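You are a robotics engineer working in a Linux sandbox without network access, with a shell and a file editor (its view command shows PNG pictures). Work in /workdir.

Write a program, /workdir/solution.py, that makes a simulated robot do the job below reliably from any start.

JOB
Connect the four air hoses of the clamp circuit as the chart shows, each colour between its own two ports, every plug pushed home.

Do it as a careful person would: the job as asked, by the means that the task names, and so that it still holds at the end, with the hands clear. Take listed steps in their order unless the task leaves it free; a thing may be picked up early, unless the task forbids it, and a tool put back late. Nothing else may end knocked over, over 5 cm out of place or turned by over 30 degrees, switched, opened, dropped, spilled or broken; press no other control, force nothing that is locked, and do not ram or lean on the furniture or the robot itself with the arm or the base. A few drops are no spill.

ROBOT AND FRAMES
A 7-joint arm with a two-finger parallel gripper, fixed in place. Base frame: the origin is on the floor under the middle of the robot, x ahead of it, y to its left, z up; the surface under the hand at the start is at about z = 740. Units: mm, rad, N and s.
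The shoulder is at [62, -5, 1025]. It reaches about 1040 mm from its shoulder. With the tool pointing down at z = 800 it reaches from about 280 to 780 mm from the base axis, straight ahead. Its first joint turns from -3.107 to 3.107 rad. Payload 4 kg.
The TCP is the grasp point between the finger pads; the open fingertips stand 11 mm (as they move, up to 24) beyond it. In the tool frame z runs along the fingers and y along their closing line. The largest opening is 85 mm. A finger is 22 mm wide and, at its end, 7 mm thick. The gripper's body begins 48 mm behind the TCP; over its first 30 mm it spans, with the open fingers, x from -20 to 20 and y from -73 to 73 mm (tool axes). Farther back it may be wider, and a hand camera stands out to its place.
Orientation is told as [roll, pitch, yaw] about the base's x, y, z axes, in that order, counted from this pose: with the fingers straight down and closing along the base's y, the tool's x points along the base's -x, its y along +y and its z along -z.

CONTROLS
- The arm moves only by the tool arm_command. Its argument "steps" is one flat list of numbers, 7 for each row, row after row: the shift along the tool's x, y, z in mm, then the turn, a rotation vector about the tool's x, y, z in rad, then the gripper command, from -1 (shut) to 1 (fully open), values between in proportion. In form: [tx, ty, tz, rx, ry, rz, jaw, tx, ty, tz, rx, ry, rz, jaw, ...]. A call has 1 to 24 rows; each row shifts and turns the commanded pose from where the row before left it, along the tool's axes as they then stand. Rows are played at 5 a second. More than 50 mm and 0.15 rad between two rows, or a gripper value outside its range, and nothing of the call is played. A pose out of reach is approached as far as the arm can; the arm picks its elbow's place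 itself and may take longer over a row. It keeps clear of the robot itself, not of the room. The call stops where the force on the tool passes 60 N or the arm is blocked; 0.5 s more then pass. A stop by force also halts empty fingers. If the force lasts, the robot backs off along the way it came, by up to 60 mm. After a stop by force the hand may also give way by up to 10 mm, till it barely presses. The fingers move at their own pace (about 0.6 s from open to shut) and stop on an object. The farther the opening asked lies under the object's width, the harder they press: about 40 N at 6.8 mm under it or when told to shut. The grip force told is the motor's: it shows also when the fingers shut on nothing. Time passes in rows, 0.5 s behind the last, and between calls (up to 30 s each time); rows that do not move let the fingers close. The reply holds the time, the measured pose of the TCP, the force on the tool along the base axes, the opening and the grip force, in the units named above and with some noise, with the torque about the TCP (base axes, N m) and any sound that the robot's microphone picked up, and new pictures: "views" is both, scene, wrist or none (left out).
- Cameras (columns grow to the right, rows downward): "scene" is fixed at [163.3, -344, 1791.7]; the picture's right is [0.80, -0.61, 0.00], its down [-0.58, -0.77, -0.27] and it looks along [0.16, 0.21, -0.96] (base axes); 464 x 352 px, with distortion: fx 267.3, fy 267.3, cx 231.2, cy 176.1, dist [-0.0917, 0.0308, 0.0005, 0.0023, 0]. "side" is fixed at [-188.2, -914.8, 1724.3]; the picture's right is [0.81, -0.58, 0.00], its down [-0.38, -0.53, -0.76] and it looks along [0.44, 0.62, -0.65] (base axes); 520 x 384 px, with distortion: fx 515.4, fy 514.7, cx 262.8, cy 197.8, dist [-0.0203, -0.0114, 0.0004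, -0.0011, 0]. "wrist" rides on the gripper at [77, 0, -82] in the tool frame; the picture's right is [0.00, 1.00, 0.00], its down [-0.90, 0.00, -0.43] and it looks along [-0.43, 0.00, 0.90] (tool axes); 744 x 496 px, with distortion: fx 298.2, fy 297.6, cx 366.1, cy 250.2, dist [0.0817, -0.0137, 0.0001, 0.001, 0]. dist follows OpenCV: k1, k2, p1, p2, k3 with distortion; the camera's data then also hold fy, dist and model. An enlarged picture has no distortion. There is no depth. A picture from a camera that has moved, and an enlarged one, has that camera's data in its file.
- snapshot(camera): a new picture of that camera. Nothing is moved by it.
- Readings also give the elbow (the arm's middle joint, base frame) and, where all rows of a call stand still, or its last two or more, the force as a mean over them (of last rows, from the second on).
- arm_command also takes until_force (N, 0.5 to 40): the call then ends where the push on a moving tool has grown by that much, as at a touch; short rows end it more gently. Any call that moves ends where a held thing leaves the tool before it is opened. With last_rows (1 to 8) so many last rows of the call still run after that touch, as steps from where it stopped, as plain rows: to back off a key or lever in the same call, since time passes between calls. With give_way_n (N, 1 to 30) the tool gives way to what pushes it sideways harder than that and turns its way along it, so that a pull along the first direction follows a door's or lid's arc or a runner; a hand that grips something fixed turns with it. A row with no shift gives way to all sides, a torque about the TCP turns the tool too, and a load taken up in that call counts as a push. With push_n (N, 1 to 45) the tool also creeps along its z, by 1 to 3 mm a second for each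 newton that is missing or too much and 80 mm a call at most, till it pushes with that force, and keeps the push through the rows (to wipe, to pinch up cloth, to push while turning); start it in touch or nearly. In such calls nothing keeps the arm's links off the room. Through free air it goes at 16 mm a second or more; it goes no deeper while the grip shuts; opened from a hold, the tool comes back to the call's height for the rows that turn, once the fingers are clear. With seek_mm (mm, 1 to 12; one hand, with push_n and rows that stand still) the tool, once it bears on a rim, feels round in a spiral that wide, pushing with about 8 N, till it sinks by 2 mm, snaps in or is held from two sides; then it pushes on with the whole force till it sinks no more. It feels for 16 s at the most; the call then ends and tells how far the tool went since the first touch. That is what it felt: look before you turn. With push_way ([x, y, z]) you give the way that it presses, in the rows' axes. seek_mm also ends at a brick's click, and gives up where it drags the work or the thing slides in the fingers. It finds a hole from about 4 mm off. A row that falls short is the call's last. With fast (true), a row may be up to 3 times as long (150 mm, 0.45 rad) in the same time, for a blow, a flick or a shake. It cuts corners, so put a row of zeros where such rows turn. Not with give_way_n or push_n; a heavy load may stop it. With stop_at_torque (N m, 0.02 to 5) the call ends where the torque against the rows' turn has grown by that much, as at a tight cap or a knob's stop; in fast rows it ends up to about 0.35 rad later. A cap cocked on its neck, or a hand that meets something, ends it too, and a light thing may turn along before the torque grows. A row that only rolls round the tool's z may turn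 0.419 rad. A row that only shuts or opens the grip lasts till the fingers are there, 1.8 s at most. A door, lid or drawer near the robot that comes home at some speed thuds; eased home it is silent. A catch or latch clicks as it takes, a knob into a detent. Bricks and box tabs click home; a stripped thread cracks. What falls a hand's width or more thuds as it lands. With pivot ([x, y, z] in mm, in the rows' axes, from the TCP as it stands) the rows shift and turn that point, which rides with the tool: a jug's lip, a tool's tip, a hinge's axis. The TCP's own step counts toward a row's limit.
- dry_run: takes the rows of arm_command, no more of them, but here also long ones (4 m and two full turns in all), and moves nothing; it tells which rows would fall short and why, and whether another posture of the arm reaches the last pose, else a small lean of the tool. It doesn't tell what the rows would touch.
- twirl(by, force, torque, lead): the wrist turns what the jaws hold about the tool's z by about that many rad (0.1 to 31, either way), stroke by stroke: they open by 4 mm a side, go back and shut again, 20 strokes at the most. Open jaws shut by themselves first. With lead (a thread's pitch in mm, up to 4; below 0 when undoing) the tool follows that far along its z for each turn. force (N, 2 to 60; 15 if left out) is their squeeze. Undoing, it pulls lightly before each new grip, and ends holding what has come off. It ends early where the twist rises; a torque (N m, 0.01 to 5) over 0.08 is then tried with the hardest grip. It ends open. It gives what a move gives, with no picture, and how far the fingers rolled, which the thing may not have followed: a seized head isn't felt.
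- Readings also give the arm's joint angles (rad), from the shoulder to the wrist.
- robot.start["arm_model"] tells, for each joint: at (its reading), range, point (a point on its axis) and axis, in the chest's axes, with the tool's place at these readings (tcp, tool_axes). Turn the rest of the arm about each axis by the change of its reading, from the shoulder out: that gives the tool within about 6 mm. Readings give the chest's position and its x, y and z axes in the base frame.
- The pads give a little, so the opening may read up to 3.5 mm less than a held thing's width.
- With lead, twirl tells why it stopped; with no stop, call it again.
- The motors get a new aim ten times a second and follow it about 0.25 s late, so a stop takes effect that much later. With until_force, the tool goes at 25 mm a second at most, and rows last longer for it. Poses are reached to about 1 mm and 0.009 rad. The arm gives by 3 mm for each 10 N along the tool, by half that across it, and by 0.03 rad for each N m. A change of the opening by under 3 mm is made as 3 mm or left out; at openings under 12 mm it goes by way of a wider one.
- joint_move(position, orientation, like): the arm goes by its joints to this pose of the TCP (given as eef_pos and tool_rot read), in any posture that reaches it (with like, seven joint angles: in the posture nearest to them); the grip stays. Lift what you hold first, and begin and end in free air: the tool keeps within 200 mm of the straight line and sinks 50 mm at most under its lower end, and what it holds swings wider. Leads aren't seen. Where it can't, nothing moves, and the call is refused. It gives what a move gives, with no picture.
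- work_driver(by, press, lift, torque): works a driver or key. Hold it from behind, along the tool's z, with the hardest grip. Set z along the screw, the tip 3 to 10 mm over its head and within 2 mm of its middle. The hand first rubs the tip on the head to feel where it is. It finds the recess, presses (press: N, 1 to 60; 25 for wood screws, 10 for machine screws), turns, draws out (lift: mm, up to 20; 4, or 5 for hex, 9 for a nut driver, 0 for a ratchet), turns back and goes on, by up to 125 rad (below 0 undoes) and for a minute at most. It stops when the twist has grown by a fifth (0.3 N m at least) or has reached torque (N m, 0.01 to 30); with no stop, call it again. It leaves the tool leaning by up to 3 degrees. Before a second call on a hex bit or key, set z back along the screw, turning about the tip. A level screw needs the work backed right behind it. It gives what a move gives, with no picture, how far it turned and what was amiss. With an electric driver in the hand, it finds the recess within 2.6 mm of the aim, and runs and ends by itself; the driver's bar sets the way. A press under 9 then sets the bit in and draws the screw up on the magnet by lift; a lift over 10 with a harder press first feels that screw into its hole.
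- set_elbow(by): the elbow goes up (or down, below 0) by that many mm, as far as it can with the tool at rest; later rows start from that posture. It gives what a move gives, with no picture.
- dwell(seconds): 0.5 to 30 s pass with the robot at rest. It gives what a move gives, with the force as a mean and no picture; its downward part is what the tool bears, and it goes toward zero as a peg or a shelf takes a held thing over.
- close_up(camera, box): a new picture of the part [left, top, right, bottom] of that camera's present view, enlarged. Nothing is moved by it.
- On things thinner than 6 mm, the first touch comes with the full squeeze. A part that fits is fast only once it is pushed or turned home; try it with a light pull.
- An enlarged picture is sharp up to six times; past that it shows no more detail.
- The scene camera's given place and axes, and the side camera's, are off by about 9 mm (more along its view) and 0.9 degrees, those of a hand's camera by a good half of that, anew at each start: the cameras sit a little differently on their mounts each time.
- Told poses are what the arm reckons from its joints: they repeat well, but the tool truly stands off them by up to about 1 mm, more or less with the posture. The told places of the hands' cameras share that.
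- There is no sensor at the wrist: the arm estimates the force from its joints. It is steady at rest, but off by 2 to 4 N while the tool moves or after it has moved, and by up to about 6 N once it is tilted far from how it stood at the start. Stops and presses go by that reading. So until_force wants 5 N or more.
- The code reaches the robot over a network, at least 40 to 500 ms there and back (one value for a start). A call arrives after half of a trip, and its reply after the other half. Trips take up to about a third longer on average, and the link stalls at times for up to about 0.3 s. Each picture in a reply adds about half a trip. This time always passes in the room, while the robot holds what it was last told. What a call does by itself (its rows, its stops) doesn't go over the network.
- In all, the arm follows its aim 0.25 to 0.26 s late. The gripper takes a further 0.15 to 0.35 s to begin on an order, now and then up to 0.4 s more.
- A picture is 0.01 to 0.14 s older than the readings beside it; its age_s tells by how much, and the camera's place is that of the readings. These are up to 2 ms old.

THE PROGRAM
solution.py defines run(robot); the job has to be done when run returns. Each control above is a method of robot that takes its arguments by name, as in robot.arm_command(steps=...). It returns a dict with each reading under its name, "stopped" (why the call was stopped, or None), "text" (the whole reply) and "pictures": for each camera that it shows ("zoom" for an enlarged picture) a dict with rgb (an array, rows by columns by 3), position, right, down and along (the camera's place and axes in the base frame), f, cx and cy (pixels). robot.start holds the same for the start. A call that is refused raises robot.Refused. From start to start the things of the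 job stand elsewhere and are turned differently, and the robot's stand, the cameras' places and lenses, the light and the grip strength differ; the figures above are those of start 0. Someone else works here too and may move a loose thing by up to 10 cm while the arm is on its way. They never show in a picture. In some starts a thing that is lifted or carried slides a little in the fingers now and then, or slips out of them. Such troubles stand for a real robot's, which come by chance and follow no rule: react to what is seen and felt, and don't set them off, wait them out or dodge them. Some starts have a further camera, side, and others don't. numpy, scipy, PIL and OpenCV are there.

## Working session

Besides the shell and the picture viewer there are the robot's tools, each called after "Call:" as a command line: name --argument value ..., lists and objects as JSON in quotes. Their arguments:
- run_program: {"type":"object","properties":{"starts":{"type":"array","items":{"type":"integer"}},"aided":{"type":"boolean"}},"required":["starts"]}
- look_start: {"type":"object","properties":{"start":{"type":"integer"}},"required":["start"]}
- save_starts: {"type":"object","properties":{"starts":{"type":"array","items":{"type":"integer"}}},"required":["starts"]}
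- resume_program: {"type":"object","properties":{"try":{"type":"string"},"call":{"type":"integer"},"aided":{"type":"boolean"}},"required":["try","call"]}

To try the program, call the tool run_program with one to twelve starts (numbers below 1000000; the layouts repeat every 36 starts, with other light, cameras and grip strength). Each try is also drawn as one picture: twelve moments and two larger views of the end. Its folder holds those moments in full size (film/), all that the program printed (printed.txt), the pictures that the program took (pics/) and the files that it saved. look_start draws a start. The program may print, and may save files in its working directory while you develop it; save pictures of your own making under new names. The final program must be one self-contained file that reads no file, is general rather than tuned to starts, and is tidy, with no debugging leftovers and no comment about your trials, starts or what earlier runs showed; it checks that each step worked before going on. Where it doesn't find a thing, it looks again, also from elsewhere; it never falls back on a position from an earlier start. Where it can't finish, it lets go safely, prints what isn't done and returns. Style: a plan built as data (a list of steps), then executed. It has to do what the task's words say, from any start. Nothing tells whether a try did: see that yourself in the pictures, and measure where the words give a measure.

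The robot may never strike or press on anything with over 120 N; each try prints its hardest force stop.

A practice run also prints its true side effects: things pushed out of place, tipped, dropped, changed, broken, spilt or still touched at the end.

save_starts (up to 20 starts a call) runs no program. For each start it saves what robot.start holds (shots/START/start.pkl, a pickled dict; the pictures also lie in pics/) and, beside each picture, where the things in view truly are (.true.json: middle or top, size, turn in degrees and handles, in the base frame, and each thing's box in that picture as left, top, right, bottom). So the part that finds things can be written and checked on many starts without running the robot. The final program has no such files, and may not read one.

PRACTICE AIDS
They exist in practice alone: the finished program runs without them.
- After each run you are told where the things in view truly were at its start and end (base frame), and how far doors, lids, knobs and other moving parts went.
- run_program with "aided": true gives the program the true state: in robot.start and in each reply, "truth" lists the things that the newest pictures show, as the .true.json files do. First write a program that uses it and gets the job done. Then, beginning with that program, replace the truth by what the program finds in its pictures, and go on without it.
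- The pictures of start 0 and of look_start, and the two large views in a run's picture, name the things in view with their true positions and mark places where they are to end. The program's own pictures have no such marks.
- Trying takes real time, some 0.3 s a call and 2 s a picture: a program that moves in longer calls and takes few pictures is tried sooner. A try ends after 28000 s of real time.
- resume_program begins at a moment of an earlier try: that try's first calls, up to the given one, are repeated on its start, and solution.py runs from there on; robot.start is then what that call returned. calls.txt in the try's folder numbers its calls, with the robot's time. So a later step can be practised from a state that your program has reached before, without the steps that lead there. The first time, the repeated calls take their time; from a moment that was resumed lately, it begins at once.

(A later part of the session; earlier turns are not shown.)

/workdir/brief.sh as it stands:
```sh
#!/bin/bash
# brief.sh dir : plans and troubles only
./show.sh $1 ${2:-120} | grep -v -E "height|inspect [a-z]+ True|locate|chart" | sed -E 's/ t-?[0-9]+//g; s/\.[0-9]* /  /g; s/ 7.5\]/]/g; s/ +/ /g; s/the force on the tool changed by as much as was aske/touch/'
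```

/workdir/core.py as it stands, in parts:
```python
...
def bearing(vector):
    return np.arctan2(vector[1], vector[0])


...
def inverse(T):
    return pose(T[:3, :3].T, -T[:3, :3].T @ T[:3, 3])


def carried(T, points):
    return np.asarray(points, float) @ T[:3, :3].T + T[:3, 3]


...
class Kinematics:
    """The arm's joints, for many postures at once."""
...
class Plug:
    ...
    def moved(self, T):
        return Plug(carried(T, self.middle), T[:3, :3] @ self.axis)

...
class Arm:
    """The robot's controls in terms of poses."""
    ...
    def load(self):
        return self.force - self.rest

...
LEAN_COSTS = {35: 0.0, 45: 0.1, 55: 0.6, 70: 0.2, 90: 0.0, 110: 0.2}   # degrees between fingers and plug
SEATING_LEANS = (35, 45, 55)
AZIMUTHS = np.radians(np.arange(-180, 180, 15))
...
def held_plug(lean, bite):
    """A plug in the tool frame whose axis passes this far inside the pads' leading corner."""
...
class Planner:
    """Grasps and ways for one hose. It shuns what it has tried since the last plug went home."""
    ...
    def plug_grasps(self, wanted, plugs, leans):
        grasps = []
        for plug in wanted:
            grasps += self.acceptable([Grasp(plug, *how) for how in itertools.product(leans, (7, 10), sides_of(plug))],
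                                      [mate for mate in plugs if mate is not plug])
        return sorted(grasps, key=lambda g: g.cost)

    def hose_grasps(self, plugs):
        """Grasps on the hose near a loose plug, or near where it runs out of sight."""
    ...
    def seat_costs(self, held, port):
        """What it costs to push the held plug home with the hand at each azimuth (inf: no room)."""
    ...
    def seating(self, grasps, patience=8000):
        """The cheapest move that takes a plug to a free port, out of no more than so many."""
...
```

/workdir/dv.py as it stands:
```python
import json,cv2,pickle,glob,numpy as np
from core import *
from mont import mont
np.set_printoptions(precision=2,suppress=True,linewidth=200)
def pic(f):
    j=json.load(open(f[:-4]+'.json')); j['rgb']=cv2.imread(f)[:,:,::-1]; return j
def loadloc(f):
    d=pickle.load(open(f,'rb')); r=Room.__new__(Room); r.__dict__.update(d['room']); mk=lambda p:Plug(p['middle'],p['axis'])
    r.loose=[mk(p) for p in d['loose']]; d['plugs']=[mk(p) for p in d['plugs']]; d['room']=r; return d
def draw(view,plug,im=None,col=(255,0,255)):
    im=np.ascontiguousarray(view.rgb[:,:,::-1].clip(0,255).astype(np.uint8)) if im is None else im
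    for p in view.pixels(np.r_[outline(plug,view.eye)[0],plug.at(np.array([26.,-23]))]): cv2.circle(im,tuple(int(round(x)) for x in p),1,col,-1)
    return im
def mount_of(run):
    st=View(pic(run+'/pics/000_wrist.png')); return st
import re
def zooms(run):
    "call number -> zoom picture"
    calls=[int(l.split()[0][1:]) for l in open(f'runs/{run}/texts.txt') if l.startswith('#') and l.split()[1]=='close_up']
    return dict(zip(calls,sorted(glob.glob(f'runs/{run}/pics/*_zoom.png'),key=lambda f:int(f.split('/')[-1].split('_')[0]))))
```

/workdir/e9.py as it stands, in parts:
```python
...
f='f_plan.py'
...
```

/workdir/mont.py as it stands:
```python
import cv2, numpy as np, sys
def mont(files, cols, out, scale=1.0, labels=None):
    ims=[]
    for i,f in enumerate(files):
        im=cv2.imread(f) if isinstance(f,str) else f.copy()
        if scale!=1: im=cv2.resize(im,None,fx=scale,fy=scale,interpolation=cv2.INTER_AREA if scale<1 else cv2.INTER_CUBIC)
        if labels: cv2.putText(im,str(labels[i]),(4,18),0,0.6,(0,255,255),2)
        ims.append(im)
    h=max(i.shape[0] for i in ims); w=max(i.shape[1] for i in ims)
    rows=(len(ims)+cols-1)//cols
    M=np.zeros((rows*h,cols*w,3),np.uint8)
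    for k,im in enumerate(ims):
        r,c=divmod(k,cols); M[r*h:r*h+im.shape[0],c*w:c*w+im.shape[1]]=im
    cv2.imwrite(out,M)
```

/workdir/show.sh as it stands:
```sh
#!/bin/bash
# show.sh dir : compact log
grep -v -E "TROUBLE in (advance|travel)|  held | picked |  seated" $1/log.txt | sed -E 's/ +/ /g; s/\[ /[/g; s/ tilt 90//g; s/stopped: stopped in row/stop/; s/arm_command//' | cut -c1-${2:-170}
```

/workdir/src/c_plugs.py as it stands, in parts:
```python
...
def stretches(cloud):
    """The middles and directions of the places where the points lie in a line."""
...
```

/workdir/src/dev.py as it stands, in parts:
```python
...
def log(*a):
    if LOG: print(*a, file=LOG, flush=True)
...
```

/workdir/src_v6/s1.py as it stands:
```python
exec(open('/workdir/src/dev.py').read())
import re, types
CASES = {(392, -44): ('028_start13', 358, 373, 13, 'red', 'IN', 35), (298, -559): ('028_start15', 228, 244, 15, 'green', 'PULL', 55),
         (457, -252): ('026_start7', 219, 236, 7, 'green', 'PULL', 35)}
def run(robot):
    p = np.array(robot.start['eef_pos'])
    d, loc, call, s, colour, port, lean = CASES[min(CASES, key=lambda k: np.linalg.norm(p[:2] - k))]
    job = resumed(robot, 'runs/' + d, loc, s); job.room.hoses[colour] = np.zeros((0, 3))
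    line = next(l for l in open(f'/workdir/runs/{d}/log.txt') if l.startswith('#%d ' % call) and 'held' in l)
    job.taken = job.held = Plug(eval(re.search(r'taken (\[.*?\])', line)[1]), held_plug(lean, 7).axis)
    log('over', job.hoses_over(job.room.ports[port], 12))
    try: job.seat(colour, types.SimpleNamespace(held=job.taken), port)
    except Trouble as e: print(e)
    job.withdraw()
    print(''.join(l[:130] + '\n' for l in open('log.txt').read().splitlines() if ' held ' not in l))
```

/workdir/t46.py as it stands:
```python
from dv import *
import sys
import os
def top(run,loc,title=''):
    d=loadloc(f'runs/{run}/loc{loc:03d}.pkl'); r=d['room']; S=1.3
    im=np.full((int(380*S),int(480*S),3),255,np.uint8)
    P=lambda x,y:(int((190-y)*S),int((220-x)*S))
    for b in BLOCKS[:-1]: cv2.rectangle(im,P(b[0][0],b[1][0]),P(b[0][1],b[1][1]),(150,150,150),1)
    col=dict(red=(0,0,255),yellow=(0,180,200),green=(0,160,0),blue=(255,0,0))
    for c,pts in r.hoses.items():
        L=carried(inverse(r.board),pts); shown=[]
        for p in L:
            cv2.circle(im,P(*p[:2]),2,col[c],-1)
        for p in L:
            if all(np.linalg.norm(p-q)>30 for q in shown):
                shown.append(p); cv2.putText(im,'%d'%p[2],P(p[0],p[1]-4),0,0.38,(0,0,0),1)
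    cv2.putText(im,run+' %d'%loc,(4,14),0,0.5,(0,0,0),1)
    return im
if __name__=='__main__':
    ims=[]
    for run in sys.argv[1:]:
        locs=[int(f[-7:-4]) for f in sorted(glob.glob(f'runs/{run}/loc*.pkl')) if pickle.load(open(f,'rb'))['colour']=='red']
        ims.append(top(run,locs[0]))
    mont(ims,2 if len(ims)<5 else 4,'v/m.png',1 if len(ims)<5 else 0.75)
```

View /workdir/v/m.png

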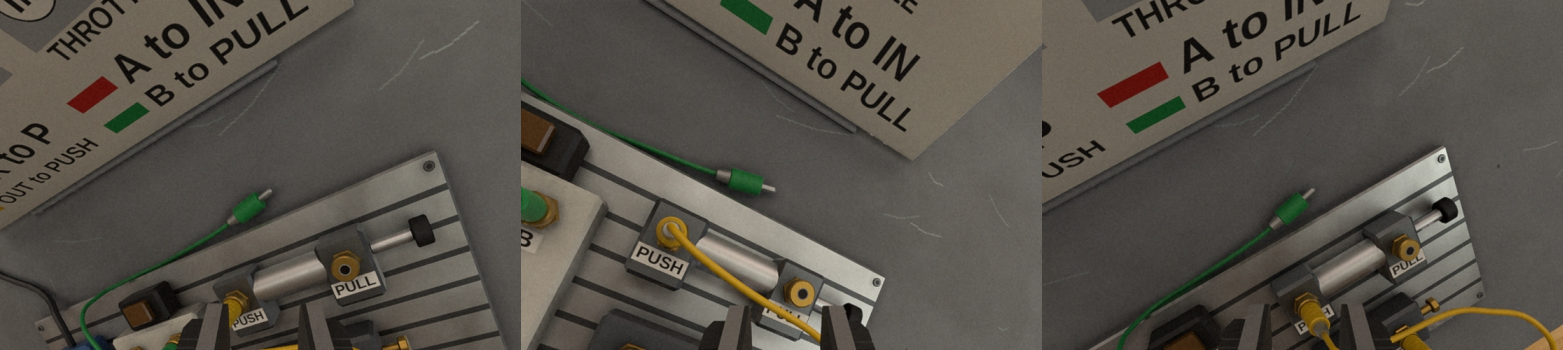

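```bash
cd /workdir && cat t43.py; cat t40.py; grep -n "def stretches" -A22 src/c_plugs.py; cat > t61.py <<'E'
from dv import *
import sys,time
run,loc=sys.argv[1],int(sys.argv[2])
d=loadloc(f'runs/{run}/loc{loc:03d}.pkl'); r=d['room']
st=pickle.load(open('shots/44/start.pkl','rb'))
class R: start=st
arm=Arm(R)
ports={'yellow':('OUT','PUSH'),'blue':('AIR','P'),'green':('B','PULL'),'red':('A','IN')}[d['colour']]
p=Planner(r,arm.joints,d['colour'],ports); p.rounds=5
I=inverse(r.board)
for m,dr in stretches(r.hoses[d['colour']]): print(carried(I,m),I[:3,:3]@dr, np.linalg.norm(m-d['plugs'][0].middle).round())
print(len(p.plug_grasps(d['plugs'],d['plugs'],LEAN_COSTS)),len(p.hose_grasps(d['plugs'])))
for g in p.hose_grasps(d['plugs'])[:10]: print(g.cost,g.stub,carried(I,g.plug.middle))
E
python3 t61.py 040_start39 291
```

```text
from dv import *
import time,sys
np.set_printoptions(precision=0)
C={'yellow':('OUT','PUSH'),'blue':('AIR','P'),'green':('B','PULL'),'red':('A','IN')}
def BP(room,p):
    q=p.moved(inverse(room.board)); return f"{q.middle[:2]} h{np.degrees(bearing(q.axis)):.0f}"
for run in sys.argv[1:]:
    s=int(run.split('start')[1]); st=pickle.load(open(f'shots/{s%36}/start.pkl','rb')); J=Kinematics(st)
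    for f in sorted(glob.glob(f'runs/{run}/loc???.pkl')):
        d=loadloc(f); n=int(f[-7:-4]); room=d['room']; c=d['colour']; pl=Planner(room,J,c,C[c])
        if not d['plugs'] or pl.anchor is not None: continue
        pl.rounds=1
        if not pl.plug_grasps(d['plugs'],d['plugs'],SEATING_LEANS): continue
        pl.rounds=0
        t=time.time()
        try: m=pl.next_move(d['plugs'])
        except Trouble as e: print(run,n,c,BP(room,d['plugs'][0]),e); continue
        w=''
        if m.port:
            w='%s az %.0f'%(m.port,np.degrees(bearing(room.board[:3,:3].T@-m.way[-1,:3,2])))
            if pl.anchor is not None:
                P=m.way[:,:3,3]+m.way[:,:3,:3]@m.grasp.held.middle
                az=np.unwrap([azimuth_of(T,m.grasp.held) for T in m.way]); b=np.unwrap([bearing(pl.anchor-p) for p in P]); phi=b-az-np.pi; phi-=phi[0]-wrap(phi[0])
                w+=' phi %s'%np.degrees(phi[[9,-6]])
        print(run[4:],n,c[0],BP(room,m.grasp.plug),'stub %.0f lean %.0f'%(m.grasp.stub,np.degrees(np.arctan2(m.grasp.held.axis[0],m.grasp.held.axis[2]))),w or 'SHIFT',BP(room,m.spot) if m.spot else '','c %.1f'%getattr(m,'cost',0),'%.1fs'%(time.time()-t),flush=True)
from dv import *
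import time,sys
np.set_printoptions(precision=0)
C={'yellow':('OUT','PUSH'),'blue':('AIR','P'),'green':('B','PULL'),'red':('A','IN')}
def BP(room,p):
    q=p.moved(inverse(room.board)); return f"{q.middle[:2]} h{np.degrees(bearing(q.axis)):.0f}"
for run in sys.argv[1:]:
    s=int(run.split('start')[1]); st=pickle.load(open(f'shots/{s%36}/start.pkl','rb')); J=Kinematics(st)
    for f in sorted(glob.glob(f'runs/{run}/loc???.pkl'))[:12]:
        d=loadloc(f); n=int(f[-7:-4]); room=d['room']; c=d['colour']; pl=Planner(room,J,c,C[c])
        if not d['plugs'] or not pl.free_ports: continue
        t=time.time()
        try: m=pl.next_move(d['plugs'])
        except Trouble as e: print(run,n,c,BP(room,d['plugs'][0]),e); continue
        w=''
        if m.port:
            w='%s az %.0f'%(m.port,np.degrees(bearing(room.board[:3,:3].T@-m.way[-1,:3,2])))
            if pl.anchor is not None:
                P=m.way[:,:3,3]+m.way[:,:3,:3]@m.grasp.held.middle
                az=np.unwrap([azimuth_of(T,m.grasp.held) for T in m.way]); b=np.unwrap([bearing(pl.anchor-p) for p in P]); phi=b-az-np.pi; phi-=phi[0]-wrap(phi[0])
                w+=' phi %s'%np.degrees(phi[[9,-6]])
        print(run[4:],n,c[0],BP(room,m.grasp.plug),'stub %.0f lean %.0f'%(m.grasp.stub,np.degrees(np.arctan2(m.grasp.held.axis[0],m.grasp.held.axis[2]))),w or 'SHIFT',BP(room,m.spot) if m.spot else '','c %.1f'%getattr(m,'cost',0),'%.1fs'%(time.time()-t),flush=True)
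262:def stretches(cloud):
263-    """The middles and directions of the places where the points lie in a line."""
264-    found = []
265-    for point in cloud:
266-        near = cloud[np.linalg.norm(cloud - point, axis=1) < 14]
267-        middle = near.mean(axis=0)
268-        if len(near) > 4 and all(np.linalg.norm(middle - other) > 12 for other, _ in found):
269-            _, spread, axes = np.linalg.svd(near - middle)
270-            if spread[1] < 0.25 * spread[0]:
271-                found.append((middle, axes[0]))
272-    return found
273-
274-
275-def measure_held(held, tool, tint):
276-    """The gripped plug in the tool frame from the ends of its sleeve, or None if they are not seen."""
277-    view, inward = tint.view, np.cross([0, 1, 0], held.axis)
278-    scale = view.f[0] / view.depth(carried(tool, held.middle))
279-    _, normals, edges, found, _ = edges_near(held.moved(tool), tint, 7, end_arcs)
280-    usable = np.bincount(ARC_OF, found) >= (6, 9, 6)
281-    if not usable[1]:
282-        return None
283-    if usable[0]:                                 # colour beside the front edge is a hose that crosses it
284-        beside = scale * np.array(list(itertools.product((-9.5, 9.5), range(4))))
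[134.17 -17.73   5.65] [ 0.   -1.    0.09] 114.0
[134.15  -5.14   5.5 ] [ 0.   -1.   -0.05] 127.0
[134.26  11.64   8.85] [-0.02 -0.92 -0.4 ] 143.0
[138.31 -67.07   5.31] [ 0.08 -1.    0.04] 65.0
[136.98 -50.12   4.05] [-0.09  0.99 -0.11] 82.0
[134.57  21.87  16.12] [0.05 0.52 0.86] 154.0
[141.39 -94.24   6.4 ] [-0.13  0.99 -0.05] 37.0
[139.74 -81.07   5.66] [-0.11  0.99 -0.03] 51.0
0 0
```

```bash
cd /workdir && for s in 41 49; do echo == $s; ./brief.sh runs/040_start$s 150 | grep -v -E "held|picked|LET_GO|press True|seated|TROUBLE in advance" | head -50; done
```

```text
== 41
#18 43s True board [437 50 740.5] 0 fix [1 -4 3.1] {'red': array([-11., 285.]), 'yellow': array([-78., -327.]), 'green': array([141., 259.])
 plan OUT az 75 from [-43 -350 ] h57 lean 35 cost 0 spot [-84 -310 ] h-154
 plan PUSH az -60 from [-87 -303 9 ] h-153 lean 45 cost 0 spot None
 plan AIR az 165 from [127 -352 ] h82 lean 45 cost 0 spot [69 277 ] h104
 plan SHIFT from [72 234 12.1] h104 stub 51 lean 90 cost 0 spot [-105 255 ] h150
 plan P az -15 from [-105 249 ] h157 lean 35 cost 0 spot None
 plan SHIFT from [225 252 ] h-93 lean 90 cost 0 spot [185 255 ] h-30
 plan PULL az 180 from [131 255 ] h-25 lean 35 cost 0 spot [168 -340 ] h-94
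 plan B az 75 from [163 -354 ] h-91 lean 35 cost 0 spot None
 plan SHIFT from [-52 283 ] h-88 lean 90 cost 0 spot [5 235 ] h-60
 plan A az 90 from [30 282 ] h-71 lean 35 cost 0 spot [-93 -31 ] h166
 plan SHIFT from [-90 -37 9 ] h169 lean 70 cost 0 spot [185 -105 ] h-90
 #417 {'until_force': 8.0} stop 4: touch [] [352.8, 11.9, 765.7] F [0.6, 1.2, 2.9] w 25.5
 plan SHIFT from [176 -94 10.7] h-26 lean 90 cost 0 spot [185 75 ] h-60
 plan SHIFT from [171 71 ] h-17 lean 90 cost 0 spot [185 -15 ] h-90
 plan SHIFT from [167 1 ] h-62 lean 110 cost 2 spot [185 75 ] h-60
 plan SHIFT from [150 34 41.5] h86 stub 79 lean 90 cost 0 spot [185 -105 ] h-90
 plan SHIFT from [159 -73 ] h167 lean 90 cost 0 spot [185 30 ] h90
 plan SHIFT from [189 28 ] h-176 lean 90 cost 3 spot [185 -15 ] h-90
 #562 TROUBLE in pick the plug is not seen where it was
 plan SHIFT from [194 8 ] h-173 lean 90 cost 1 spot [185 75 ] h-60
 plan SHIFT from [185 70 ] h-134 lean 90 cost 3 spot [185 -105 ] h-90
 #604 TROUBLE in pick the plug is not seen where it was
 plan SHIFT from [199 36 ] h-149 lean 110 cost 2 spot [185 -15 ] h-90
 plan SHIFT from [153 17 37.1] h19 stub 95 lean 90 cost 1 spot [185 -105 ] h-90
 plan SHIFT from [176 -49 10.4] h-123 stub 53 lean 110 cost 1 spot [185 75 ] h-60
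 plan SHIFT from [156 82 ] h-154 lean 90 cost 0 spot [185 75 ] h-60
 plan SHIFT from [168 70 ] h-160 lean 90 cost 1 spot [185 -15 ] h-90
 plan SHIFT from [155 -3 11.3] h163 lean 90 cost 1 spot [185 30 ] h90
 plan SHIFT from [201 24 ] h-163 lean 90 cost 0 spot [185 -105 ] h-90
 plan SHIFT from [179 -97 ] h178 lean 90 cost 0 spot [185 -105 ] h-90
 plan SHIFT from [179 -100 ] h-179 lean 90 cost 1 spot [185 75 ] h-60
 plan IN az 120 from [187 73 ] h-96 lean 55 cost 4 spot None
calls 912 cpu 205
== 49
#18 46s True board [387 50 740.3] 0 fix [2 0 10.2] {'red': array([-23., 218.]), 'yellow': array([-25., -358.]), 'green': array([162., 266.]),
 plan OUT az 75 from [14 -373 ] h70 lean 35 cost 0 spot [-108 -293 ] h-164
 plan PUSH az -60 from [-113 -291 ] h-161 lean 45 cost 0 spot None
100 REFUSED joint_move it found no way there; nothing moved
 plan AIR az 150 from [201 -250 ] h66 lean 35 cost 0 spot [69 278 ] h104
 plan P az -15 from [67 279 ] h100 lean 45 cost 0 spot None
 plan SHIFT from [166 266 ] h-109 lean 90 cost 0 spot [185 255 ] h-30
 plan PULL az 60 from [185 253 ] h-28 lean 35 cost 0 spot [-24 -323 ] h-164
 plan B az 60 from [-19 -324 ] h-160 lean 45 cost 0 spot None
 plan A az 90 from [18 226 ] h-78 lean 35 cost 0 spot [-81 -57 ] h176
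 plan SHIFT from [-73 -64 9.4] h-180 lean 70 cost 0 spot [185 -105 ] h-90
 #356 TROUBLE in carry it is not between the fingers as it should be
 plan SHIFT from [-64 -68 12.2] h-178 lean 55 cost 1 spot [185 -15 ] h-90
 plan SHIFT from [126 -4 68.5] h43 stub 91 lean 70 cost 1 spot [185 75 ] h-60
 plan SHIFT from [161 118 61.9] h127 stub 74 lean 90 cost 1 spot [185 30 ] h90
 #422 TROUBLE in pick it is not between the fingers as it should be
 plan SHIFT from [160 132 30.6] h114 stub 42 lean 70 cost 0 spot [185 30 ] h90
 plan SHIFT from [157 -4 ] h-165 lean 90 cost 1 spot [185 -105 ] h-90
 #461 TROUBLE in pick the plug is not seen where it was
 plan SHIFT from [162 21 8.9] h-166 lean 70 cost 1 spot [185 75 ] h-60
 plan SHIFT from [189 104 ] h-159 lean 90 cost 0 spot [185 -15 ] h-90
 plan SHIFT from [188 -4 ] h178 lean 90 cost 0 spot [185 -105 ] h-90
 plan SHIFT from [181 -78 ] h161 lean 90 cost 3 spot [185 -15 ] h-90
 plan SHIFT from [193 -1 ] h-128 lean 90 cost 0 spot [185 -105 ] h-90
 plan SHIFT from [176 -75 ] h172 lean 70 cost 2 spot [185 -15 ] h-90
 plan SHIFT from [191 -7 ] h-109 lean 90 cost 1 spot [185 75 ] h-60
 plan IN az -15 from [187 85 ] h-91 lean 45 cost 0 spot None
#686 1920s HIDDEN
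#688 1929s SWEEP None {'IN': array([0.])}
#703 1948s press False depth 12 peak 51
#717 1966s press False depth 12 peak 53
#728 1980s PULL_OUT None {}
#731 1992s SWEEP None {'IN': array([0., 150.])}
calls 761 cpu 150
```

```bash
cd /workdir && for s in 41 49; do grep "locate red" runs/040_start$s/log.txt | head -3 | cut -c1-150; done; cat > pl.py <<'E'
from dv import *
import time,sys
np.set_printoptions(precision=1)
C={'yellow':('OUT','PUSH'),'blue':('AIR','P'),'green':('B','PULL'),'red':('A','IN')}
def BP(room,p):
    q=p.moved(inverse(room.board)); return f"{q.middle[:2].round()} h{np.degrees(bearing(q.axis)):.0f}"
def setup(run,loc):
    s=int(run.split('start')[1]); st=pickle.load(open(f'shots/{s%36}/start.pkl','rb')); J=Kinematics(st)
    d=loadloc(f'runs/{run}/loc{loc:03d}.pkl'); c=d['colour']
    return d['room'],Planner(d['room'],J,c,C[c]),d['plugs']
def lean(g): return round(np.degrees(np.arctan2(g.held.axis[0],g.held.axis[2])))
def tell(room,m):
    if m is None: return 'None'
    w='%s az %.0f'%(m.port,np.degrees(bearing(room.board[:3,:3].T@-m.way[-1,:3,2]))) if m.port else 'SHIFT'
    return f"{BP(room,m.grasp.plug)} stub {m.grasp.stub:.0f} lean {lean(m.grasp)} {w} {BP(room,m.spot) if m.spot else ''} c {m.cost:.1f}"
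E
cat > t62.py <<'E'
from pl import *
from t46 import top
ims=[]
for run in ('040_start41','040_start49'):
    locs=[int(f[-7:-4]) for f in sorted(glob.glob(f'runs/{run}/loc???.pkl')) if pickle.load(open(f,'rb'))['colour']=='red']
    room,p,plugs=setup(run,locs[1]); p.rounds=1
    ims.append(top(run,locs[1]))
    for r in (1,3,9):
        p.rounds=r
        gs=p.plug_grasps(plugs,plugs,SEATING_LEANS); print(run,r,[(lean(g),round(g.cost,1)) for g in gs[:8]], tell(room,p.seating(gs)))
    for l in SEATING_LEANS: print(l,dict((int(round(np.degrees(a))),round(c,1)) for a,c in zip(AZIMUTHS,p.seat_costs(held_plug(l,7),'IN').tolist()) if np.isfinite(c)))
mont(ims,2,'v/m.png',1)
E
python3 t62.py
```

```text
#344 884s locate red ['[-52.7 283.3   7.5] h-88 t0 err [-0.  0.  1.] tilt 90', '[ 31.1 285.5   7.5] h-88 t0 err [-0.2  0.3  1. ] tilt 90'] others 0
#369 968s locate red ['[  5.  235.3   7.5] h-55 t0 err [-0.4  0.3  1. ] tilt 90', '[ 30.1 282.5   7.5] h-71 t0 err [-0.7 -0.7  1. ] tilt 90'] others 0
#409 1087s locate red ['[-90.2 -37.2   9. ] h169 t-5 err [ 0.1 -0.7  0.4] tilt 84'] others 0
#305 816s locate red ['[-63.5 209.2   7.5] h-78 t0 err [-0.4 -0.3  0.8] tilt 90', '[ 18.5 226.5   7.5] h-78 t0 err [-0.4  0.1  0.8] tilt 90'] others 0
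#347 944s locate red ['[-73.6 -64.8   9.4] h-180 t-11 err [-0.1  0.2 -0.5] tilt 75'] others 0
#366 997s locate red ['[-64.6 -68.6  12.2] h-178 t-21 err [-0.1  0.4 -0. ] tilt 67'] others 0
040_start41 1 [(45, np.float64(0.2)), (35, np.float64(0.3)), (45, np.float64(0.4)), (35, np.float64(0.4)), (35, np.float64(0.5)), (45, np.float64(0.5)), (45, np.float64(0.7)), (55, np.float64(0.8))] None
040_start41 3 [(45, np.float64(0.2)), (35, np.float64(0.3)), (45, np.float64(0.4)), (35, np.float64(0.4)), (35, np.float64(0.5)), (45, np.float64(0.5)), (45, np.float64(0.7)), (55, np.float64(0.8))] None
040_start41 9 [(45, np.float64(0.2)), (35, np.float64(0.3)), (45, np.float64(0.4)), (35, np.float64(0.4)), (35, np.float64(0.5)), (45, np.float64(0.5)), (45, np.float64(0.7)), (55, np.float64(0.8))] None
35 {-180: 2.2, -90: 8.9, 0: 6.7, 15: 5.5, 30: 2.8, 45: 3.1, 60: 4.2, 75: 2.5, 90: 5.0, 105: 2.5, 120: 2.5, 135: 2.5, 150: 2.5, 165: 2.5}
45 {-180: 1.8, -165: 1.4, -15: 6.3, 0: 7.0, 15: 5.8, 30: 3.8, 75: 2.8, 90: 6.6, 105: 2.6, 120: 2.5, 135: 2.5, 150: 2.5, 165: 2.4}
55 {-180: 1.1, -165: 1.2, 120: 3.0, 135: 3.1, 150: 2.5, 165: 2.5}
040_start49 1 [] None
040_start49 3 [(55, np.float64(2.0)), (55, np.float64(2.0)), (55, np.float64(2.2)), (55, np.float64(2.4))] None
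040_start49 9 [(55, np.float64(2.0)), (55, np.float64(2.0)), (55, np.float64(2.2)), (55, np.float64(2.4))] None
35 {-180: 0.7, -90: 9.5, 0: 8.4, 15: 6.5, 30: 5.1, 45: 4.9, 90: 5.5, 105: 3.5, 120: 3.7, 135: 2.0, 150: 1.3, 165: 0.7}
45 {-180: 0.7, -165: 2.5, -15: 7.1, 0: 8.1, 15: 6.7, 30: 5.3, 90: 7.2, 105: 2.7, 120: 4.4, 135: 1.8, 150: 0.9, 165: 1.0}
55 {-165: 2.7, 120: 5.4, 135: 3.8, 150: 0.9}
```

View /workdir/v/m.png

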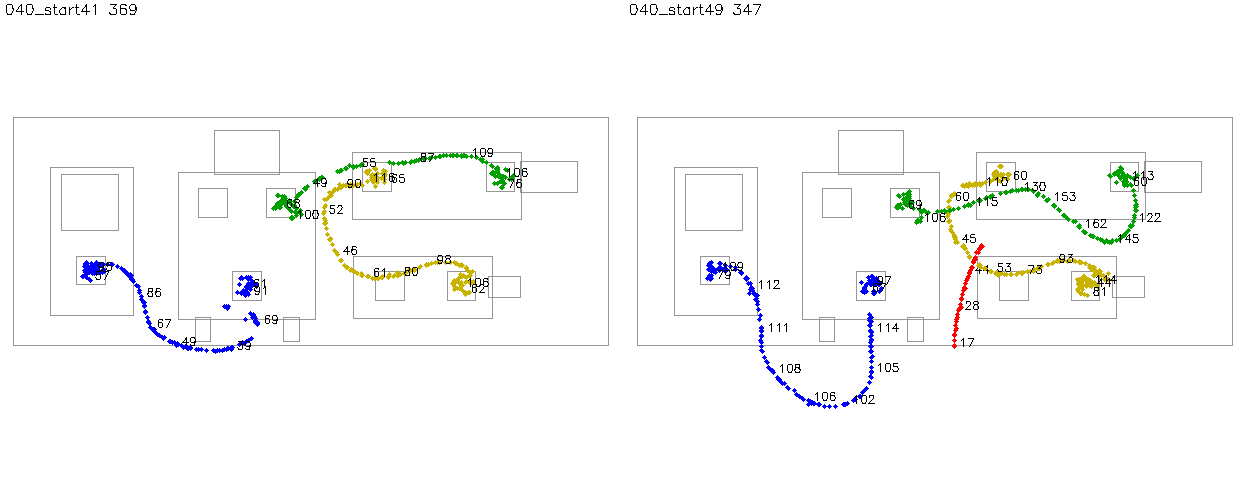

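```bash
cd /workdir && cat > t63.py <<'E'
import glob,re,collections,sys
S=collections.defaultdict(list)
for f in sorted(glob.glob('runs/*/log.txt')):
    n=int(f.split('/')[1][:3])
    if n<int(sys.argv[1]): continue
    L=open(f).read().split('\n')
    if not any(' board ' in l for l in L[:5]): continue
    col=None; seq=collections.defaultdict(list)
    for l in L:
        m=re.search(r'locate (\w+)',l)
        if m: col=m[1]
        m=re.match(r'\s+plan (\w+)( az (-?\d+))?',l)
        if m: seq[col].append(m[1]+(m[3] or '') if m[1]!='SHIFT' else ('h' if 'stub' in l else 's'))
    for c,s in seq.items():
        first=next((re.match('[A-Z]+',x)[0] for x in s if x[0].isupper()),'-')
        S[c,first].append(f.split('/')[1].replace('_start',':')[1:]+' '+''.join(x if len(x)==1 else ' '+x+' ' for x in s).strip().replace('  ',' '))
for k in sorted(S): print(k,len(S[k]),' | '.join(S[k]))
E
python3 t63.py 26
```

```text
('blue', 'AIR') 25 26:4 s AIR180 P150 | 26:5 AIR165 h P-30 | 26:7 AIR135 h P-75 | 28:10 s AIR180 hs P-120 | 28:11 s AIR135 P-120 | 28:13 AIR150 AIR150 P-105 | 28:15 s AIR-165 P150 | 28:16 s AIR-105 P-30 | 28:17 s AIR-120 P-30 | 32:36 s AIR-90 P-75 | 32:37 h AIR-180 sh P-75 | 32:38 h AIR135 h P-0 | 32:42 s AIR-105 P-15 | 32:44 s AIR-75 sss AIR-105 P150 | 32:45 h AIR-105 P15 | 32:48 AIR150 P-75 P-75 | 32:50 s AIR-75 P-150 | 40:39 s AIR-120 s P-30 | 40:40 s AIR180 P150 | 40:41 AIR165 h P-15 | 40:43 AIR-105 P15 | 40:44 s AIR-75 P150 | 40:45 h AIR-135 P15 | 40:46 s AIR180 hsh P-105 | 40:49 AIR150 P-15
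('blue', 'P') 1 26:3 s P60 AIR30
('green', 'B') 1 40:39 B-135
('green', 'PULL') 25 26:3 PULL135 B30 | 26:4 ss PULL-165 ss B-135 | 26:5 s PULL-150 B75 | 26:7 PULL-165 s B90 | 28:10 PULL-105 s B30 | 28:11 PULL165 PULL-120 sss B-135 | 28:13 s PULL-165 B60 | 28:15 PULL150 s B180 | 28:16 PULL-180 B60 | 28:17 PULL-165 B75 | 32:36 PULL-180 B60 | 32:37 PULL-180 ss B-135 | 32:38 PULL75 B45 | 32:42 PULL135 B45 | 32:44 ss PULL-180 ss B-135 | 32:45 PULL180 B45 | 32:48 s PULL60 PULL60 B60 | 32:50 PULL150 B30 | 40:40 s PULL-135 s B150 | 40:41 s PULL180 B75 | 40:43 PULL-165 B30 | 40:44 ss PULL-180 B75 ss PULL-105 hh PULL-105 hhhhhhhhhh PULL-105 | 40:45 PULL180 B45 | 40:46 PULL-165 B75 | 40:49 s PULL60 B60
('red', 'A') 7 32:37 A-180 IN-180 | 32:42 A90 IN-15 | 32:45 A90 IN-165 IN120 hs IN-165 | 32:50 A180 s IN-165 | 40:41 s A90 sssshssssshhssssss IN120 | 40:45 A90 IN-165 | 40:49 A90 sshhhssssssss IN-15
('red', 'IN') 19 26:3 IN75 s A30 | 26:4 IN-90 A75 | 26:5 s IN75 A60 | 26:7 IN30 s A30 | 28:10 IN120 shhhhhhhsshssss A60 | 28:11 IN120 s A45 | 28:13 IN75 A45 | 28:15 IN165 sssssh A90 | 28:16 IN-90 IN-90 IN-90 hs A15 | 28:17 IN75 ssh A15 | 32:36 IN105 A0 | 32:38 IN120 A60 | 32:44 IN165 s A75 | 32:48 IN105 A75 | 40:39 IN75 A45 | 40:40 IN165 A75 | 40:43 IN75 A45 | 40:44 IN165 s A75 | 40:46 s IN105 A75
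('yellow', 'OUT') 26 26:3 OUT60 PUSH-75 | 26:4 OUT105 shh PUSH75 | 26:5 OUT60 PUSH-60 | 26:7 OUT45 PUSH-75 | 28:10 OUT105 PUSH-60 | 28:11 OUT90 PUSH-75 | 28:13 OUT75 OUT75 PUSH-30 | 28:15 OUT75 PUSH120 | 28:16 OUT45 PUSH-75 | 28:17 OUT30 s PUSH-45 | 32:36 OUT60 PUSH60 | 32:37 OUT75 PUSH90 | 32:38 s OUT90 PUSH-75 | 32:42 OUT75 PUSH-60 | 32:44 s OUT75 PUSH75 | 32:45 OUT75 PUSH60 | 32:48 OUT75 PUSH-60 | 32:50 s OUT75 PUSH75 | 40:39 OUT60 PUSH60 | 40:40 OUT105 PUSH75 | 40:41 OUT75 PUSH-60 | 40:43 OUT75 PUSH-75 | 40:44 s OUT75 PUSH90 | 40:45 OUT75 PUSH60 | 40:46 OUT90 PUSH-60 | 40:49 OUT75 PUSH-60
```

```bash
cd /workdir && ./brief.sh runs/040_start44 150 | grep -v -E "held|picked|seated|TROUBLE in advance" | sed -n '17,110p' | cut -c1-130
```

```text
 plan SHIFT from [40 293 ] h-95 lean 70 cost 1 spot [5 235 ] h-60
 plan PULL az -180 from [5 234 ] h-62 lean 45 cost 0 spot [180 -332 ] h-89
#336 1066s SWEEP None {'PULL': array([-60.])}
#338 1067s HIDDEN
#361 1103s press False depth 12 peak 50
#364 1106s LET_GO 0 {}
#385 1138s press False depth 13 peak 47
#387 1140s LET_GO 1 {}
#395 1155s PULL_OUT None {}
#398 1167s SWEEP None {'PULL': array([-60., 120.])}
#399 1167s HIDDEN
#401 1169s HIDDEN
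#424 1205s press False depth 12 peak 47
#427 1208s LET_GO 2 {}
 #446 {} stop 3: the arm was blocked (hand on something outside); the [] [289.5, -564.7, 823.4] F [-3.0, 1.2, 2.3] w 14.8
#447 1239s press False depth 12 peak 46
#449 1240s LET_GO 0 {}
#456 1253s PULL_OUT None {}
#459 1266s SWEEP None {'PULL': array([-60., 120., -60.])}
#460 1266s HIDDEN
#462 1268s HIDDEN
#485 1304s press False depth 13 peak 48
#488 1307s LET_GO 1 {}
#509 1340s press False depth 12 peak 48
#511 1342s LET_GO 1 {}
#520 1355s PULL_OUT None {}
#523 1368s SWEEP None {'PULL': array([-60., 120., -60., 120.])}
#524 1368s HIDDEN
#526 1370s HIDDEN
#549 1406s press False depth 13 peak 48
#552 1408s LET_GO 1 {}
#574 1442s press False depth 13 peak 48
#576 1444s LET_GO 1 {}
#585 1459s PULL_OUT None {}
#588 1471s SWEEP None {'PULL': array([-60., 120., -60., 120., -150.])}
 #588 TROUBLE in seat its plug does not go home in PULL
 plan B az 75 from [21 273 ] h-29 lean 35 cost 0 spot [-98 -69 ] h161
#635 1667s press True depth 13 peak 22
#637 1669s LET_GO -0 {}
 plan SHIFT from [-101 -74 9.7] h146 lean 110 cost 0 spot [-105 -105 ] h-120
 #658 TROUBLE in carry it is not between the fingers as it should be
 plan SHIFT from [-104 -99 8.9] h-165 lean 90 cost 0 spot [185 -105 ] h-90
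 plan PULL az -105 from [181 -106 ] h-91 lean 45 cost 1 spot None
 #697 TROUBLE in pick the plug is not seen where it was
 plan SHIFT from [160 -6 41.1] h149 stub 63 lean 70 cost 1 spot [185 -15 ] h60
 plan SHIFT from [168 -64 14.9] h51 stub 52 lean 70 cost 1 spot [185 -105 ] h-90
 plan PULL az -105 from [166 -92 ] h-75 lean 55 cost 3 spot None
 #763 TROUBLE in pick the plug is not seen where it was
 plan SHIFT from [165 -47 45 ] h-68 stub 67 lean 90 cost 0 spot [-105 -15 ] h-120
 plan SHIFT from [-64 -36 44.9] h42 stub 57 lean 90 cost 1 spot [-105 -60 ] h120
 #807 {'until_force': 15.0} stop 5: touch [] [303.2, -350.1, 932.1] F [5.5, -7.5, -5.6] w 2.0
 #807 TROUBLE in carry it caught on something
 plan SHIFT from [-59 -31 59.5] h-148 stub 71 lean 70 cost 1 spot [185 -150 ] h-90
 #828 {'until_force': 15.0} stop 6: touch [] [325.7, -365.7, 945.2] F [1.9, -6.1, -4.2] w 2.8
 #828 TROUBLE in carry it caught on something
 plan SHIFT from [-80 -63 58.5] h-106 stub 77 lean 90 cost 0 spot [-105 -105 ] h-120
 #855 {'until_force': 8.0} stop 3: touch [] [305.6, -361.3, 779.5] F [0.2, -1.7, 1.9] w 2.0
 plan IN az 165 from [-45 231 ] h-108 lean 45 cost 0 spot [167 -124 ] h29
#898 2510s press True depth 12 peak 30
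#900 2511s LET_GO 0 {}
 plan SHIFT from [167 -112 8.7] h-31 lean 70 cost 0 spot [-105 -15 ] h60
 plan A az 75 from [-104 -18 ] h66 lean 35 cost 1 spot None
#966 2694s press True depth 13 peak 21
#968 2696s LET_GO 0 {}
 plan SHIFT from [-73 -47 58.5] h49 stub 75 lean 90 cost 1 spot [185 -150 ] h-90
 #1012 {'until_force': 15.0} stop 16: the force on the tool changed by as much as was ask [] [365.4, -546.7, 938.8] F [1.6, 2.9, -
 #1012 TROUBLE in carry it caught on something
 plan SHIFT from [-66 -70 83 ] h-127 stub 99 lean 90 cost 1 spot [185 -105 ] h-90
 #1043 {'until_force': 8.0} stop 9: touch [] [507.9, -514.6, 934.8] F [-2.7, -1.3, -1.5] w 25.5
#1043 2938s RISE HELD [507 -515 933.8] [-2 -1 -1.5]
 #1045 {'until_force': 8.0} stop 3: touch [] [511.4, -547.3, 902.3] F [-3.8, 1.6, 0.7] w 25.5
 plan SHIFT from [115 -92 128.5] h-12 stub 97 lean 90 cost 1 spot [185 -105 ] h-90
 #1063 {'until_force': 15.0} stop 4: touch [] [399.4, -514.9, 910.5] F [-0.4, 2.5, -2.0] w 2.0
 #1063 TROUBLE in carry it caught on something
 plan SHIFT from [90 -73 122.1] h-66 stub 109 lean 90 cost 1 spot [185 -105 ] h-90
 #1080 {'until_force': 15.0} stop 2: touch [] [398.2, -480.5, 892.0] F [-0.5, 0.5, -1.7] w 2.0
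 #1080 TROUBLE in carry it caught on something
 plan SHIFT from [143 -128 122.1] h-114 stub 112 lean 90 cost 1 spot [185 -105 ] h-90
 plan SHIFT from [142 -113 65.8] h-155 stub 49 lean 110 cost 1 spot [-105 -60 ] h-150
 plan PULL az -105 from [-98 -59 10.2] h-174 lean 45 cost 0 spot None
#1174 3316s press True depth 12 peak 32
#1176 3318s LET_GO 0 {}
calls 1200 cpu 300
```

```bash
cd /workdir && cat t50.py; cat > t60.py <<'E'
from dv import *
from t46 import top
z=zooms('040_start44')
ks=[k for k in z if 330<k<=430]
print(ks)
locs=[int(f[-7:-4]) for f in sorted(glob.glob(f'runs/040_start44/loc???.pkl'))]
print(locs)
ims=[cv2.resize(cv2.imread(z[k]),(624,494)) for k in ks[:5]]+[top('040_start44',[l for l in locs if l<336][-1])]
mont(ims,3,'v/m.png',0.8)
E
python3 t60.py
```

```text
from dv import *
import sys
def at(run,n,port,half=45,out=330):
    d=loadloc(sorted(glob.glob(f'runs/{run}/loc*.pkl'))[0]); v=View(pic(zooms(run)[n]),d['fix']); p=d['room'].home(port).middle
    c=v.pixels(p); s=out/(2*half*v.f[0]/v.depth(p))
    return cv2.warpAffine(v.rgb[:,:,::-1].astype(np.uint8),np.array([[s,0,out/2-s*c[0]],[0,s,out/2-s*c[1]]]),(out,out),flags=cv2.INTER_CUBIC)
[333, 338, 362, 364, 387, 399, 401, 425, 427]
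[28, 54, 98, 147, 173, 217, 265, 290, 316, 606, 647, 667, 693, 708, 734, 759, 774, 799, 820, 842, 869, 913, 938]
```

View /workdir/v/m.png

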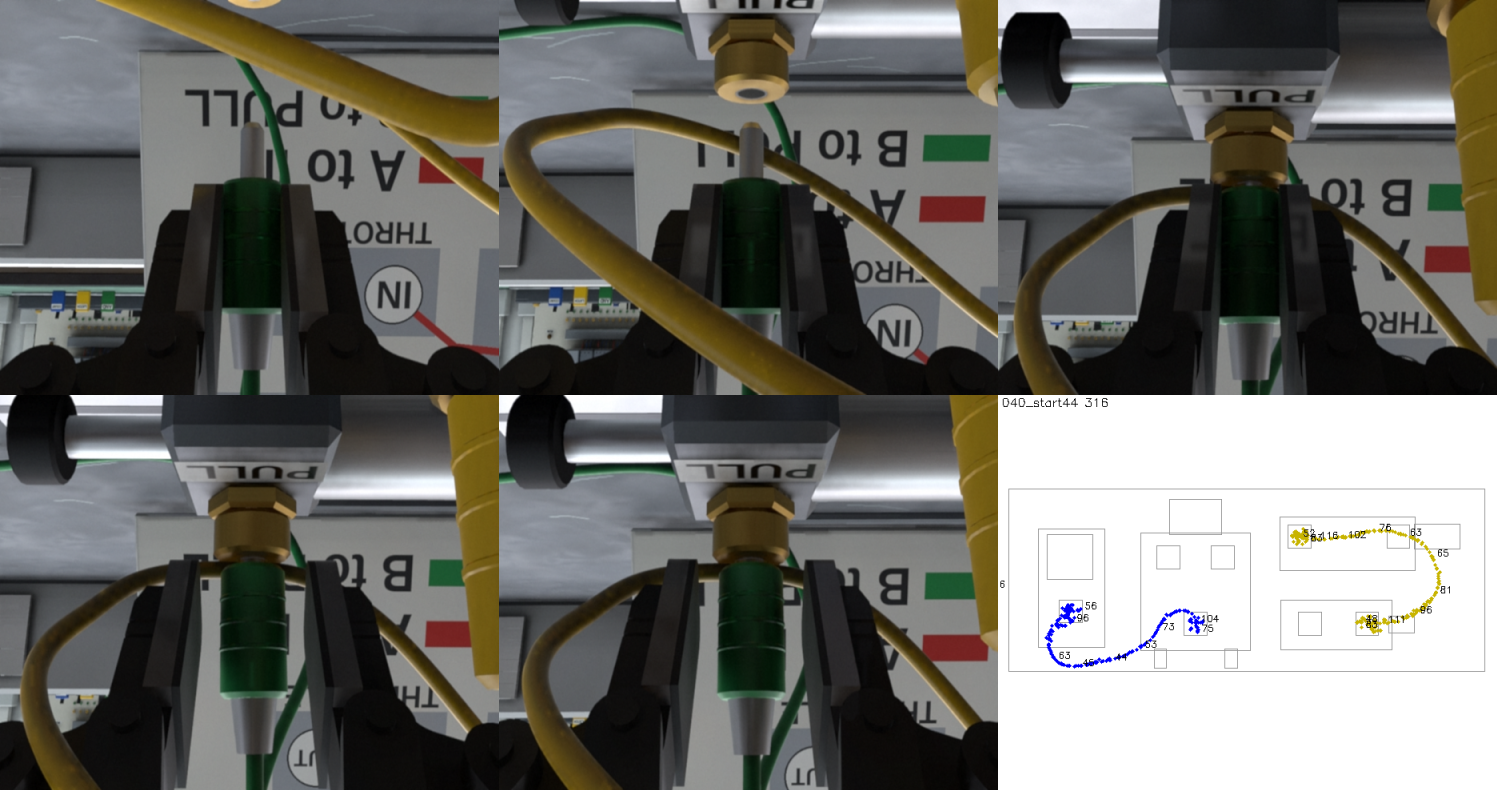

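```bash
cd /workdir && cp -r src src_v7 && cat src/e_arm.py src/s1.py && cat ed.py
```

```text
# ------------------------------------------------------------------ moving and looking
SWIVELS = np.array([0.0, 0.45, -0.45, 0.9, -0.9])
PUSH_LIMIT = 48.0                         # the hardest push or pull on a plug
SNAG, TOUCH = 15.0, 8.0                   # the hardest pull on a hose; a touch
SIGHT = unit([-0.2, 0.0, 1.0])            # tool frame: the middle of what the camera sees past the fingers


class Arm:
    """The robot's controls in terms of poses."""

    def __init__(self, robot):
        self.robot, self.reading = robot, robot.start
        self.joints = Kinematics(robot.start)
        self.opening = WIDE_OPENING
        self.fix, self.offsets = np.eye(4), np.zeros(7)       # errors of the camera's mount and of the joints
        first = View(robot.start["pictures"]["wrist"])
        self.mount, self.picture_size = inverse(self.tool) @ first.told, first.size
        self.lens = robot.start["pictures"]["wrist"]
        self.tare()

    @property
    def stray(self):
        return self.joints.stray(self.q[None], self.offsets)[0]

    @property
    def tool(self):
        return self.stray @ tool_pose(self.reading)

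    @property
    def q(self):
        return np.array(self.reading["joint angles"], float)

    @property
    def force(self):
        return np.array(self.reading["contact_force"], float)

    def play(self, rows, **options):
        jaw = float(np.clip(2 * self.opening / WIDE_OPENING - 1, -1, 1))
        self.reading = self.robot.arm_command(steps=[float(x) for row in rows for x in (*row, jaw)], **options)
        return self.reading

    def grip(self, opening):
        self.opening = opening
        self.play(np.zeros((1, 6)))

    @property
    def held_back(self):
        """Whether something in the way ended the last move."""
        return any(word in (self.reading["stopped"] or "") for word in ("force", "blocked"))

    def heard(self, sound):
        return any(line.startswith("heard") and sound in line for line in self.reading["text"].splitlines())

    def tare(self):
        """Notes the force reading and the pose from which a push or a pull begins."""
        self.rest, self.poise = self.force, self.tool

    @property
    def load(self):
        return self.force - self.rest

    @property
    def strained(self):
        """Whether the arm bears as much as it should, or its wrist gives way."""
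        return abs(self.load[2]) > PUSH_LIMIT or gap(self.tool, self.poise)[1] > 0.05

    def nudge(self, shift):
        """Moves the arm's aim by this shift, whether the tool can follow or not, and rights the tool."""
        axes = self.tool[:3, :3]
        self.play([np.r_[shift @ axes, 0.6 * turn_of(axes.T @ self.poise[:3, :3])] / 2] * 2 + [np.zeros(6)])

    def rows_to(self, poses):
        before = np.concatenate([self.tool[None], poses[:-1]])
        back = before[:, :3, :3].transpose(0, 2, 1)
        return np.hstack([np.einsum("nij,nj->ni", back, poses[:, :3, 3] - before[:, :3, 3]),
                          turn_of(back @ poses[:, :3, :3])])

    def move(self, *way, stride=30.0, touch=None):
        """Through these poses by rows. Tells whether the tool got there; touch (N) ends it early."""
        options = {"until_force": touch} if touch else {}
        steps = cut_up([self.tool, *way], stride, min(0.141, stride / 200))
        for part in np.array_split(steps, -(-len(steps) // 20)):
            part = np.concatenate([cut_up([self.tool, part[0]], 48, 0.145), part[1:]])
            self.play([*self.rows_to(part), np.zeros(6)], **options)
            far, turned = gap(self.tool, part[-1])
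            if self.reading["stopped"] or far > 6 or turned > 0.06:
                return False
        return True

    def settle(self, goal):
        """To a pose close by, taking out what the arm falls short."""
        for _ in range(3):
            far, turned = gap(self.tool, goal)
            if far + 30 * turned > 0.9:
                self.move(goal)

    def swing(self, q):
        """To this posture by the joints; by rows along the same way if that is refused."""
        goal = self.joints.forward(q[None])[0][0]
        try:
            self.reading = self.robot.joint_move(
                position=goal[:3, 3].tolist(), like=q.tolist(),
                orientation=Rotation.from_matrix(goal[:3, :3] @ TOOL_DOWN).as_euler("xyz").tolist())
        except self.robot.Refused:
            return self.move(*self.joints.forward(np.linspace(self.q, q, 12)[1:])[0])
        return not self.reading["stopped"] and gap(self.tool, goal)[0] < 10

    def look(self):
        return View(self.robot.snapshot(camera="wrist")["pictures"]["wrist"], self.fix, self.stray, self.q)

    def look_closely(self, point, radius):
        """An enlarged picture of what lies within this radius of the point."""
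        view = View(self.lens)
        view.camera = self.tool @ self.mount @ self.fix
        half = np.array([1.5, 1.0]) * max(42.0, radius * view.f[0] / view.depth(point))
        half = np.minimum(half, self.picture_size / 2)
        middle = view.pixels(point).clip(half, self.picture_size - half)
        box = [int(x) for x in (*(middle - half), *(middle + half))]
        return View(self.robot.close_up(camera="wrist", box=box)["pictures"]["zoom"], self.fix, self.stray)

    def tool_in(self, view):
        """The tool's pose when this picture was taken."""
        return view.told @ inverse(self.mount)

    def sight_pose(self, target, direction, distance, roll):
        """The tool pose that looks at the target along this direction; roll is where the picture's top lies."""
        direction = unit(direction)
        top = across(direction, heading(roll))
        axes = (np.stack([top, np.cross(direction, top), direction], axis=1)
                @ np.stack([np.cross([0, 1, 0], SIGHT), [0, 1, 0], SIGHT]))
        return pose(axes, target - distance * direction - axes @ self.mount[:3, 3])


exec(open('/workdir/src/dev.py').read())
import re, types, glob
def find_case(start):
    "the run and call at which this try was resumed"
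    key = 'eef_pos: ' + str(list(start['eef_pos']))
    for f in sorted(glob.glob('/workdir/runs/*/texts.txt'), reverse=True):
        if glob.glob(f[:-9] + 'loc*.pkl'):
            for l in open(f):
                m = re.search(r'eef_pos: (\[[^\]]*\])', l); t = re.search(r'time_s: ([\d.]+)', l)
                if m and t and abs(float(t[1]) - start['time_s']) < 1.5 and np.linalg.norm(np.subtract(eval(m[1]), start['eef_pos'])) < 1:
                    return f.split('/')[-2], int(l.split()[0][1:])
def run(robot):
    d, call = find_case(robot.start)
    loc = max(n for n in (int(f.split('loc')[-1][:-4]) for f in glob.glob(f'/workdir/runs/{d}/loc*.pkl')) if n <= call)
    for l in open(f'/workdir/runs/{d}/log.txt'):
        if ' locate ' in l: colour = l.split()[3]
        if l.startswith('  plan'): port, lean = l.split()[1], int(re.search(r'lean (\d+)', l)[1])
        if l.startswith('#') and int(l.split()[0][1:]) > call and ' held d' in l: break
    job = resumed(robot, 'runs/' + d, loc, int(d.split('start')[1])); job.room.hoses[colour] = np.zeros((0, 3))
    job.taken = job.held = Plug(eval(re.search(r'taken (\[.*?\])', l)[1]), held_plug(lean, 7).axis)
    log(d, call, colour, port, 'over', len(job.hoses_over(job.room.ports[port], 12)))
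    try: job.seat(colour, types.SimpleNamespace(held=job.taken), port)
    except Trouble as e: print(e)
    job.withdraw()
    print(''.join(re.sub(r'held d.*lean|err \[.*?\]', '', l)[:130] + '\n' for l in open('log.txt').read().splitlines()))
def sub(path, old, new):
    path='/workdir/src/'+path
    s=open(path).read(); assert s.count(old)==1,(path,old[:60],s.count(old)); open(path,'w').write(s.replace(old,new))
def cut(path, a, b, new):
    path='/workdir/src/'+path
    s=open(path).read(); assert s.count(a)==1,(a,s.count(a)); i=s.index(a); j=s.index(b,i); open(path,'w').write(s[:i]+new+s[j:])
```

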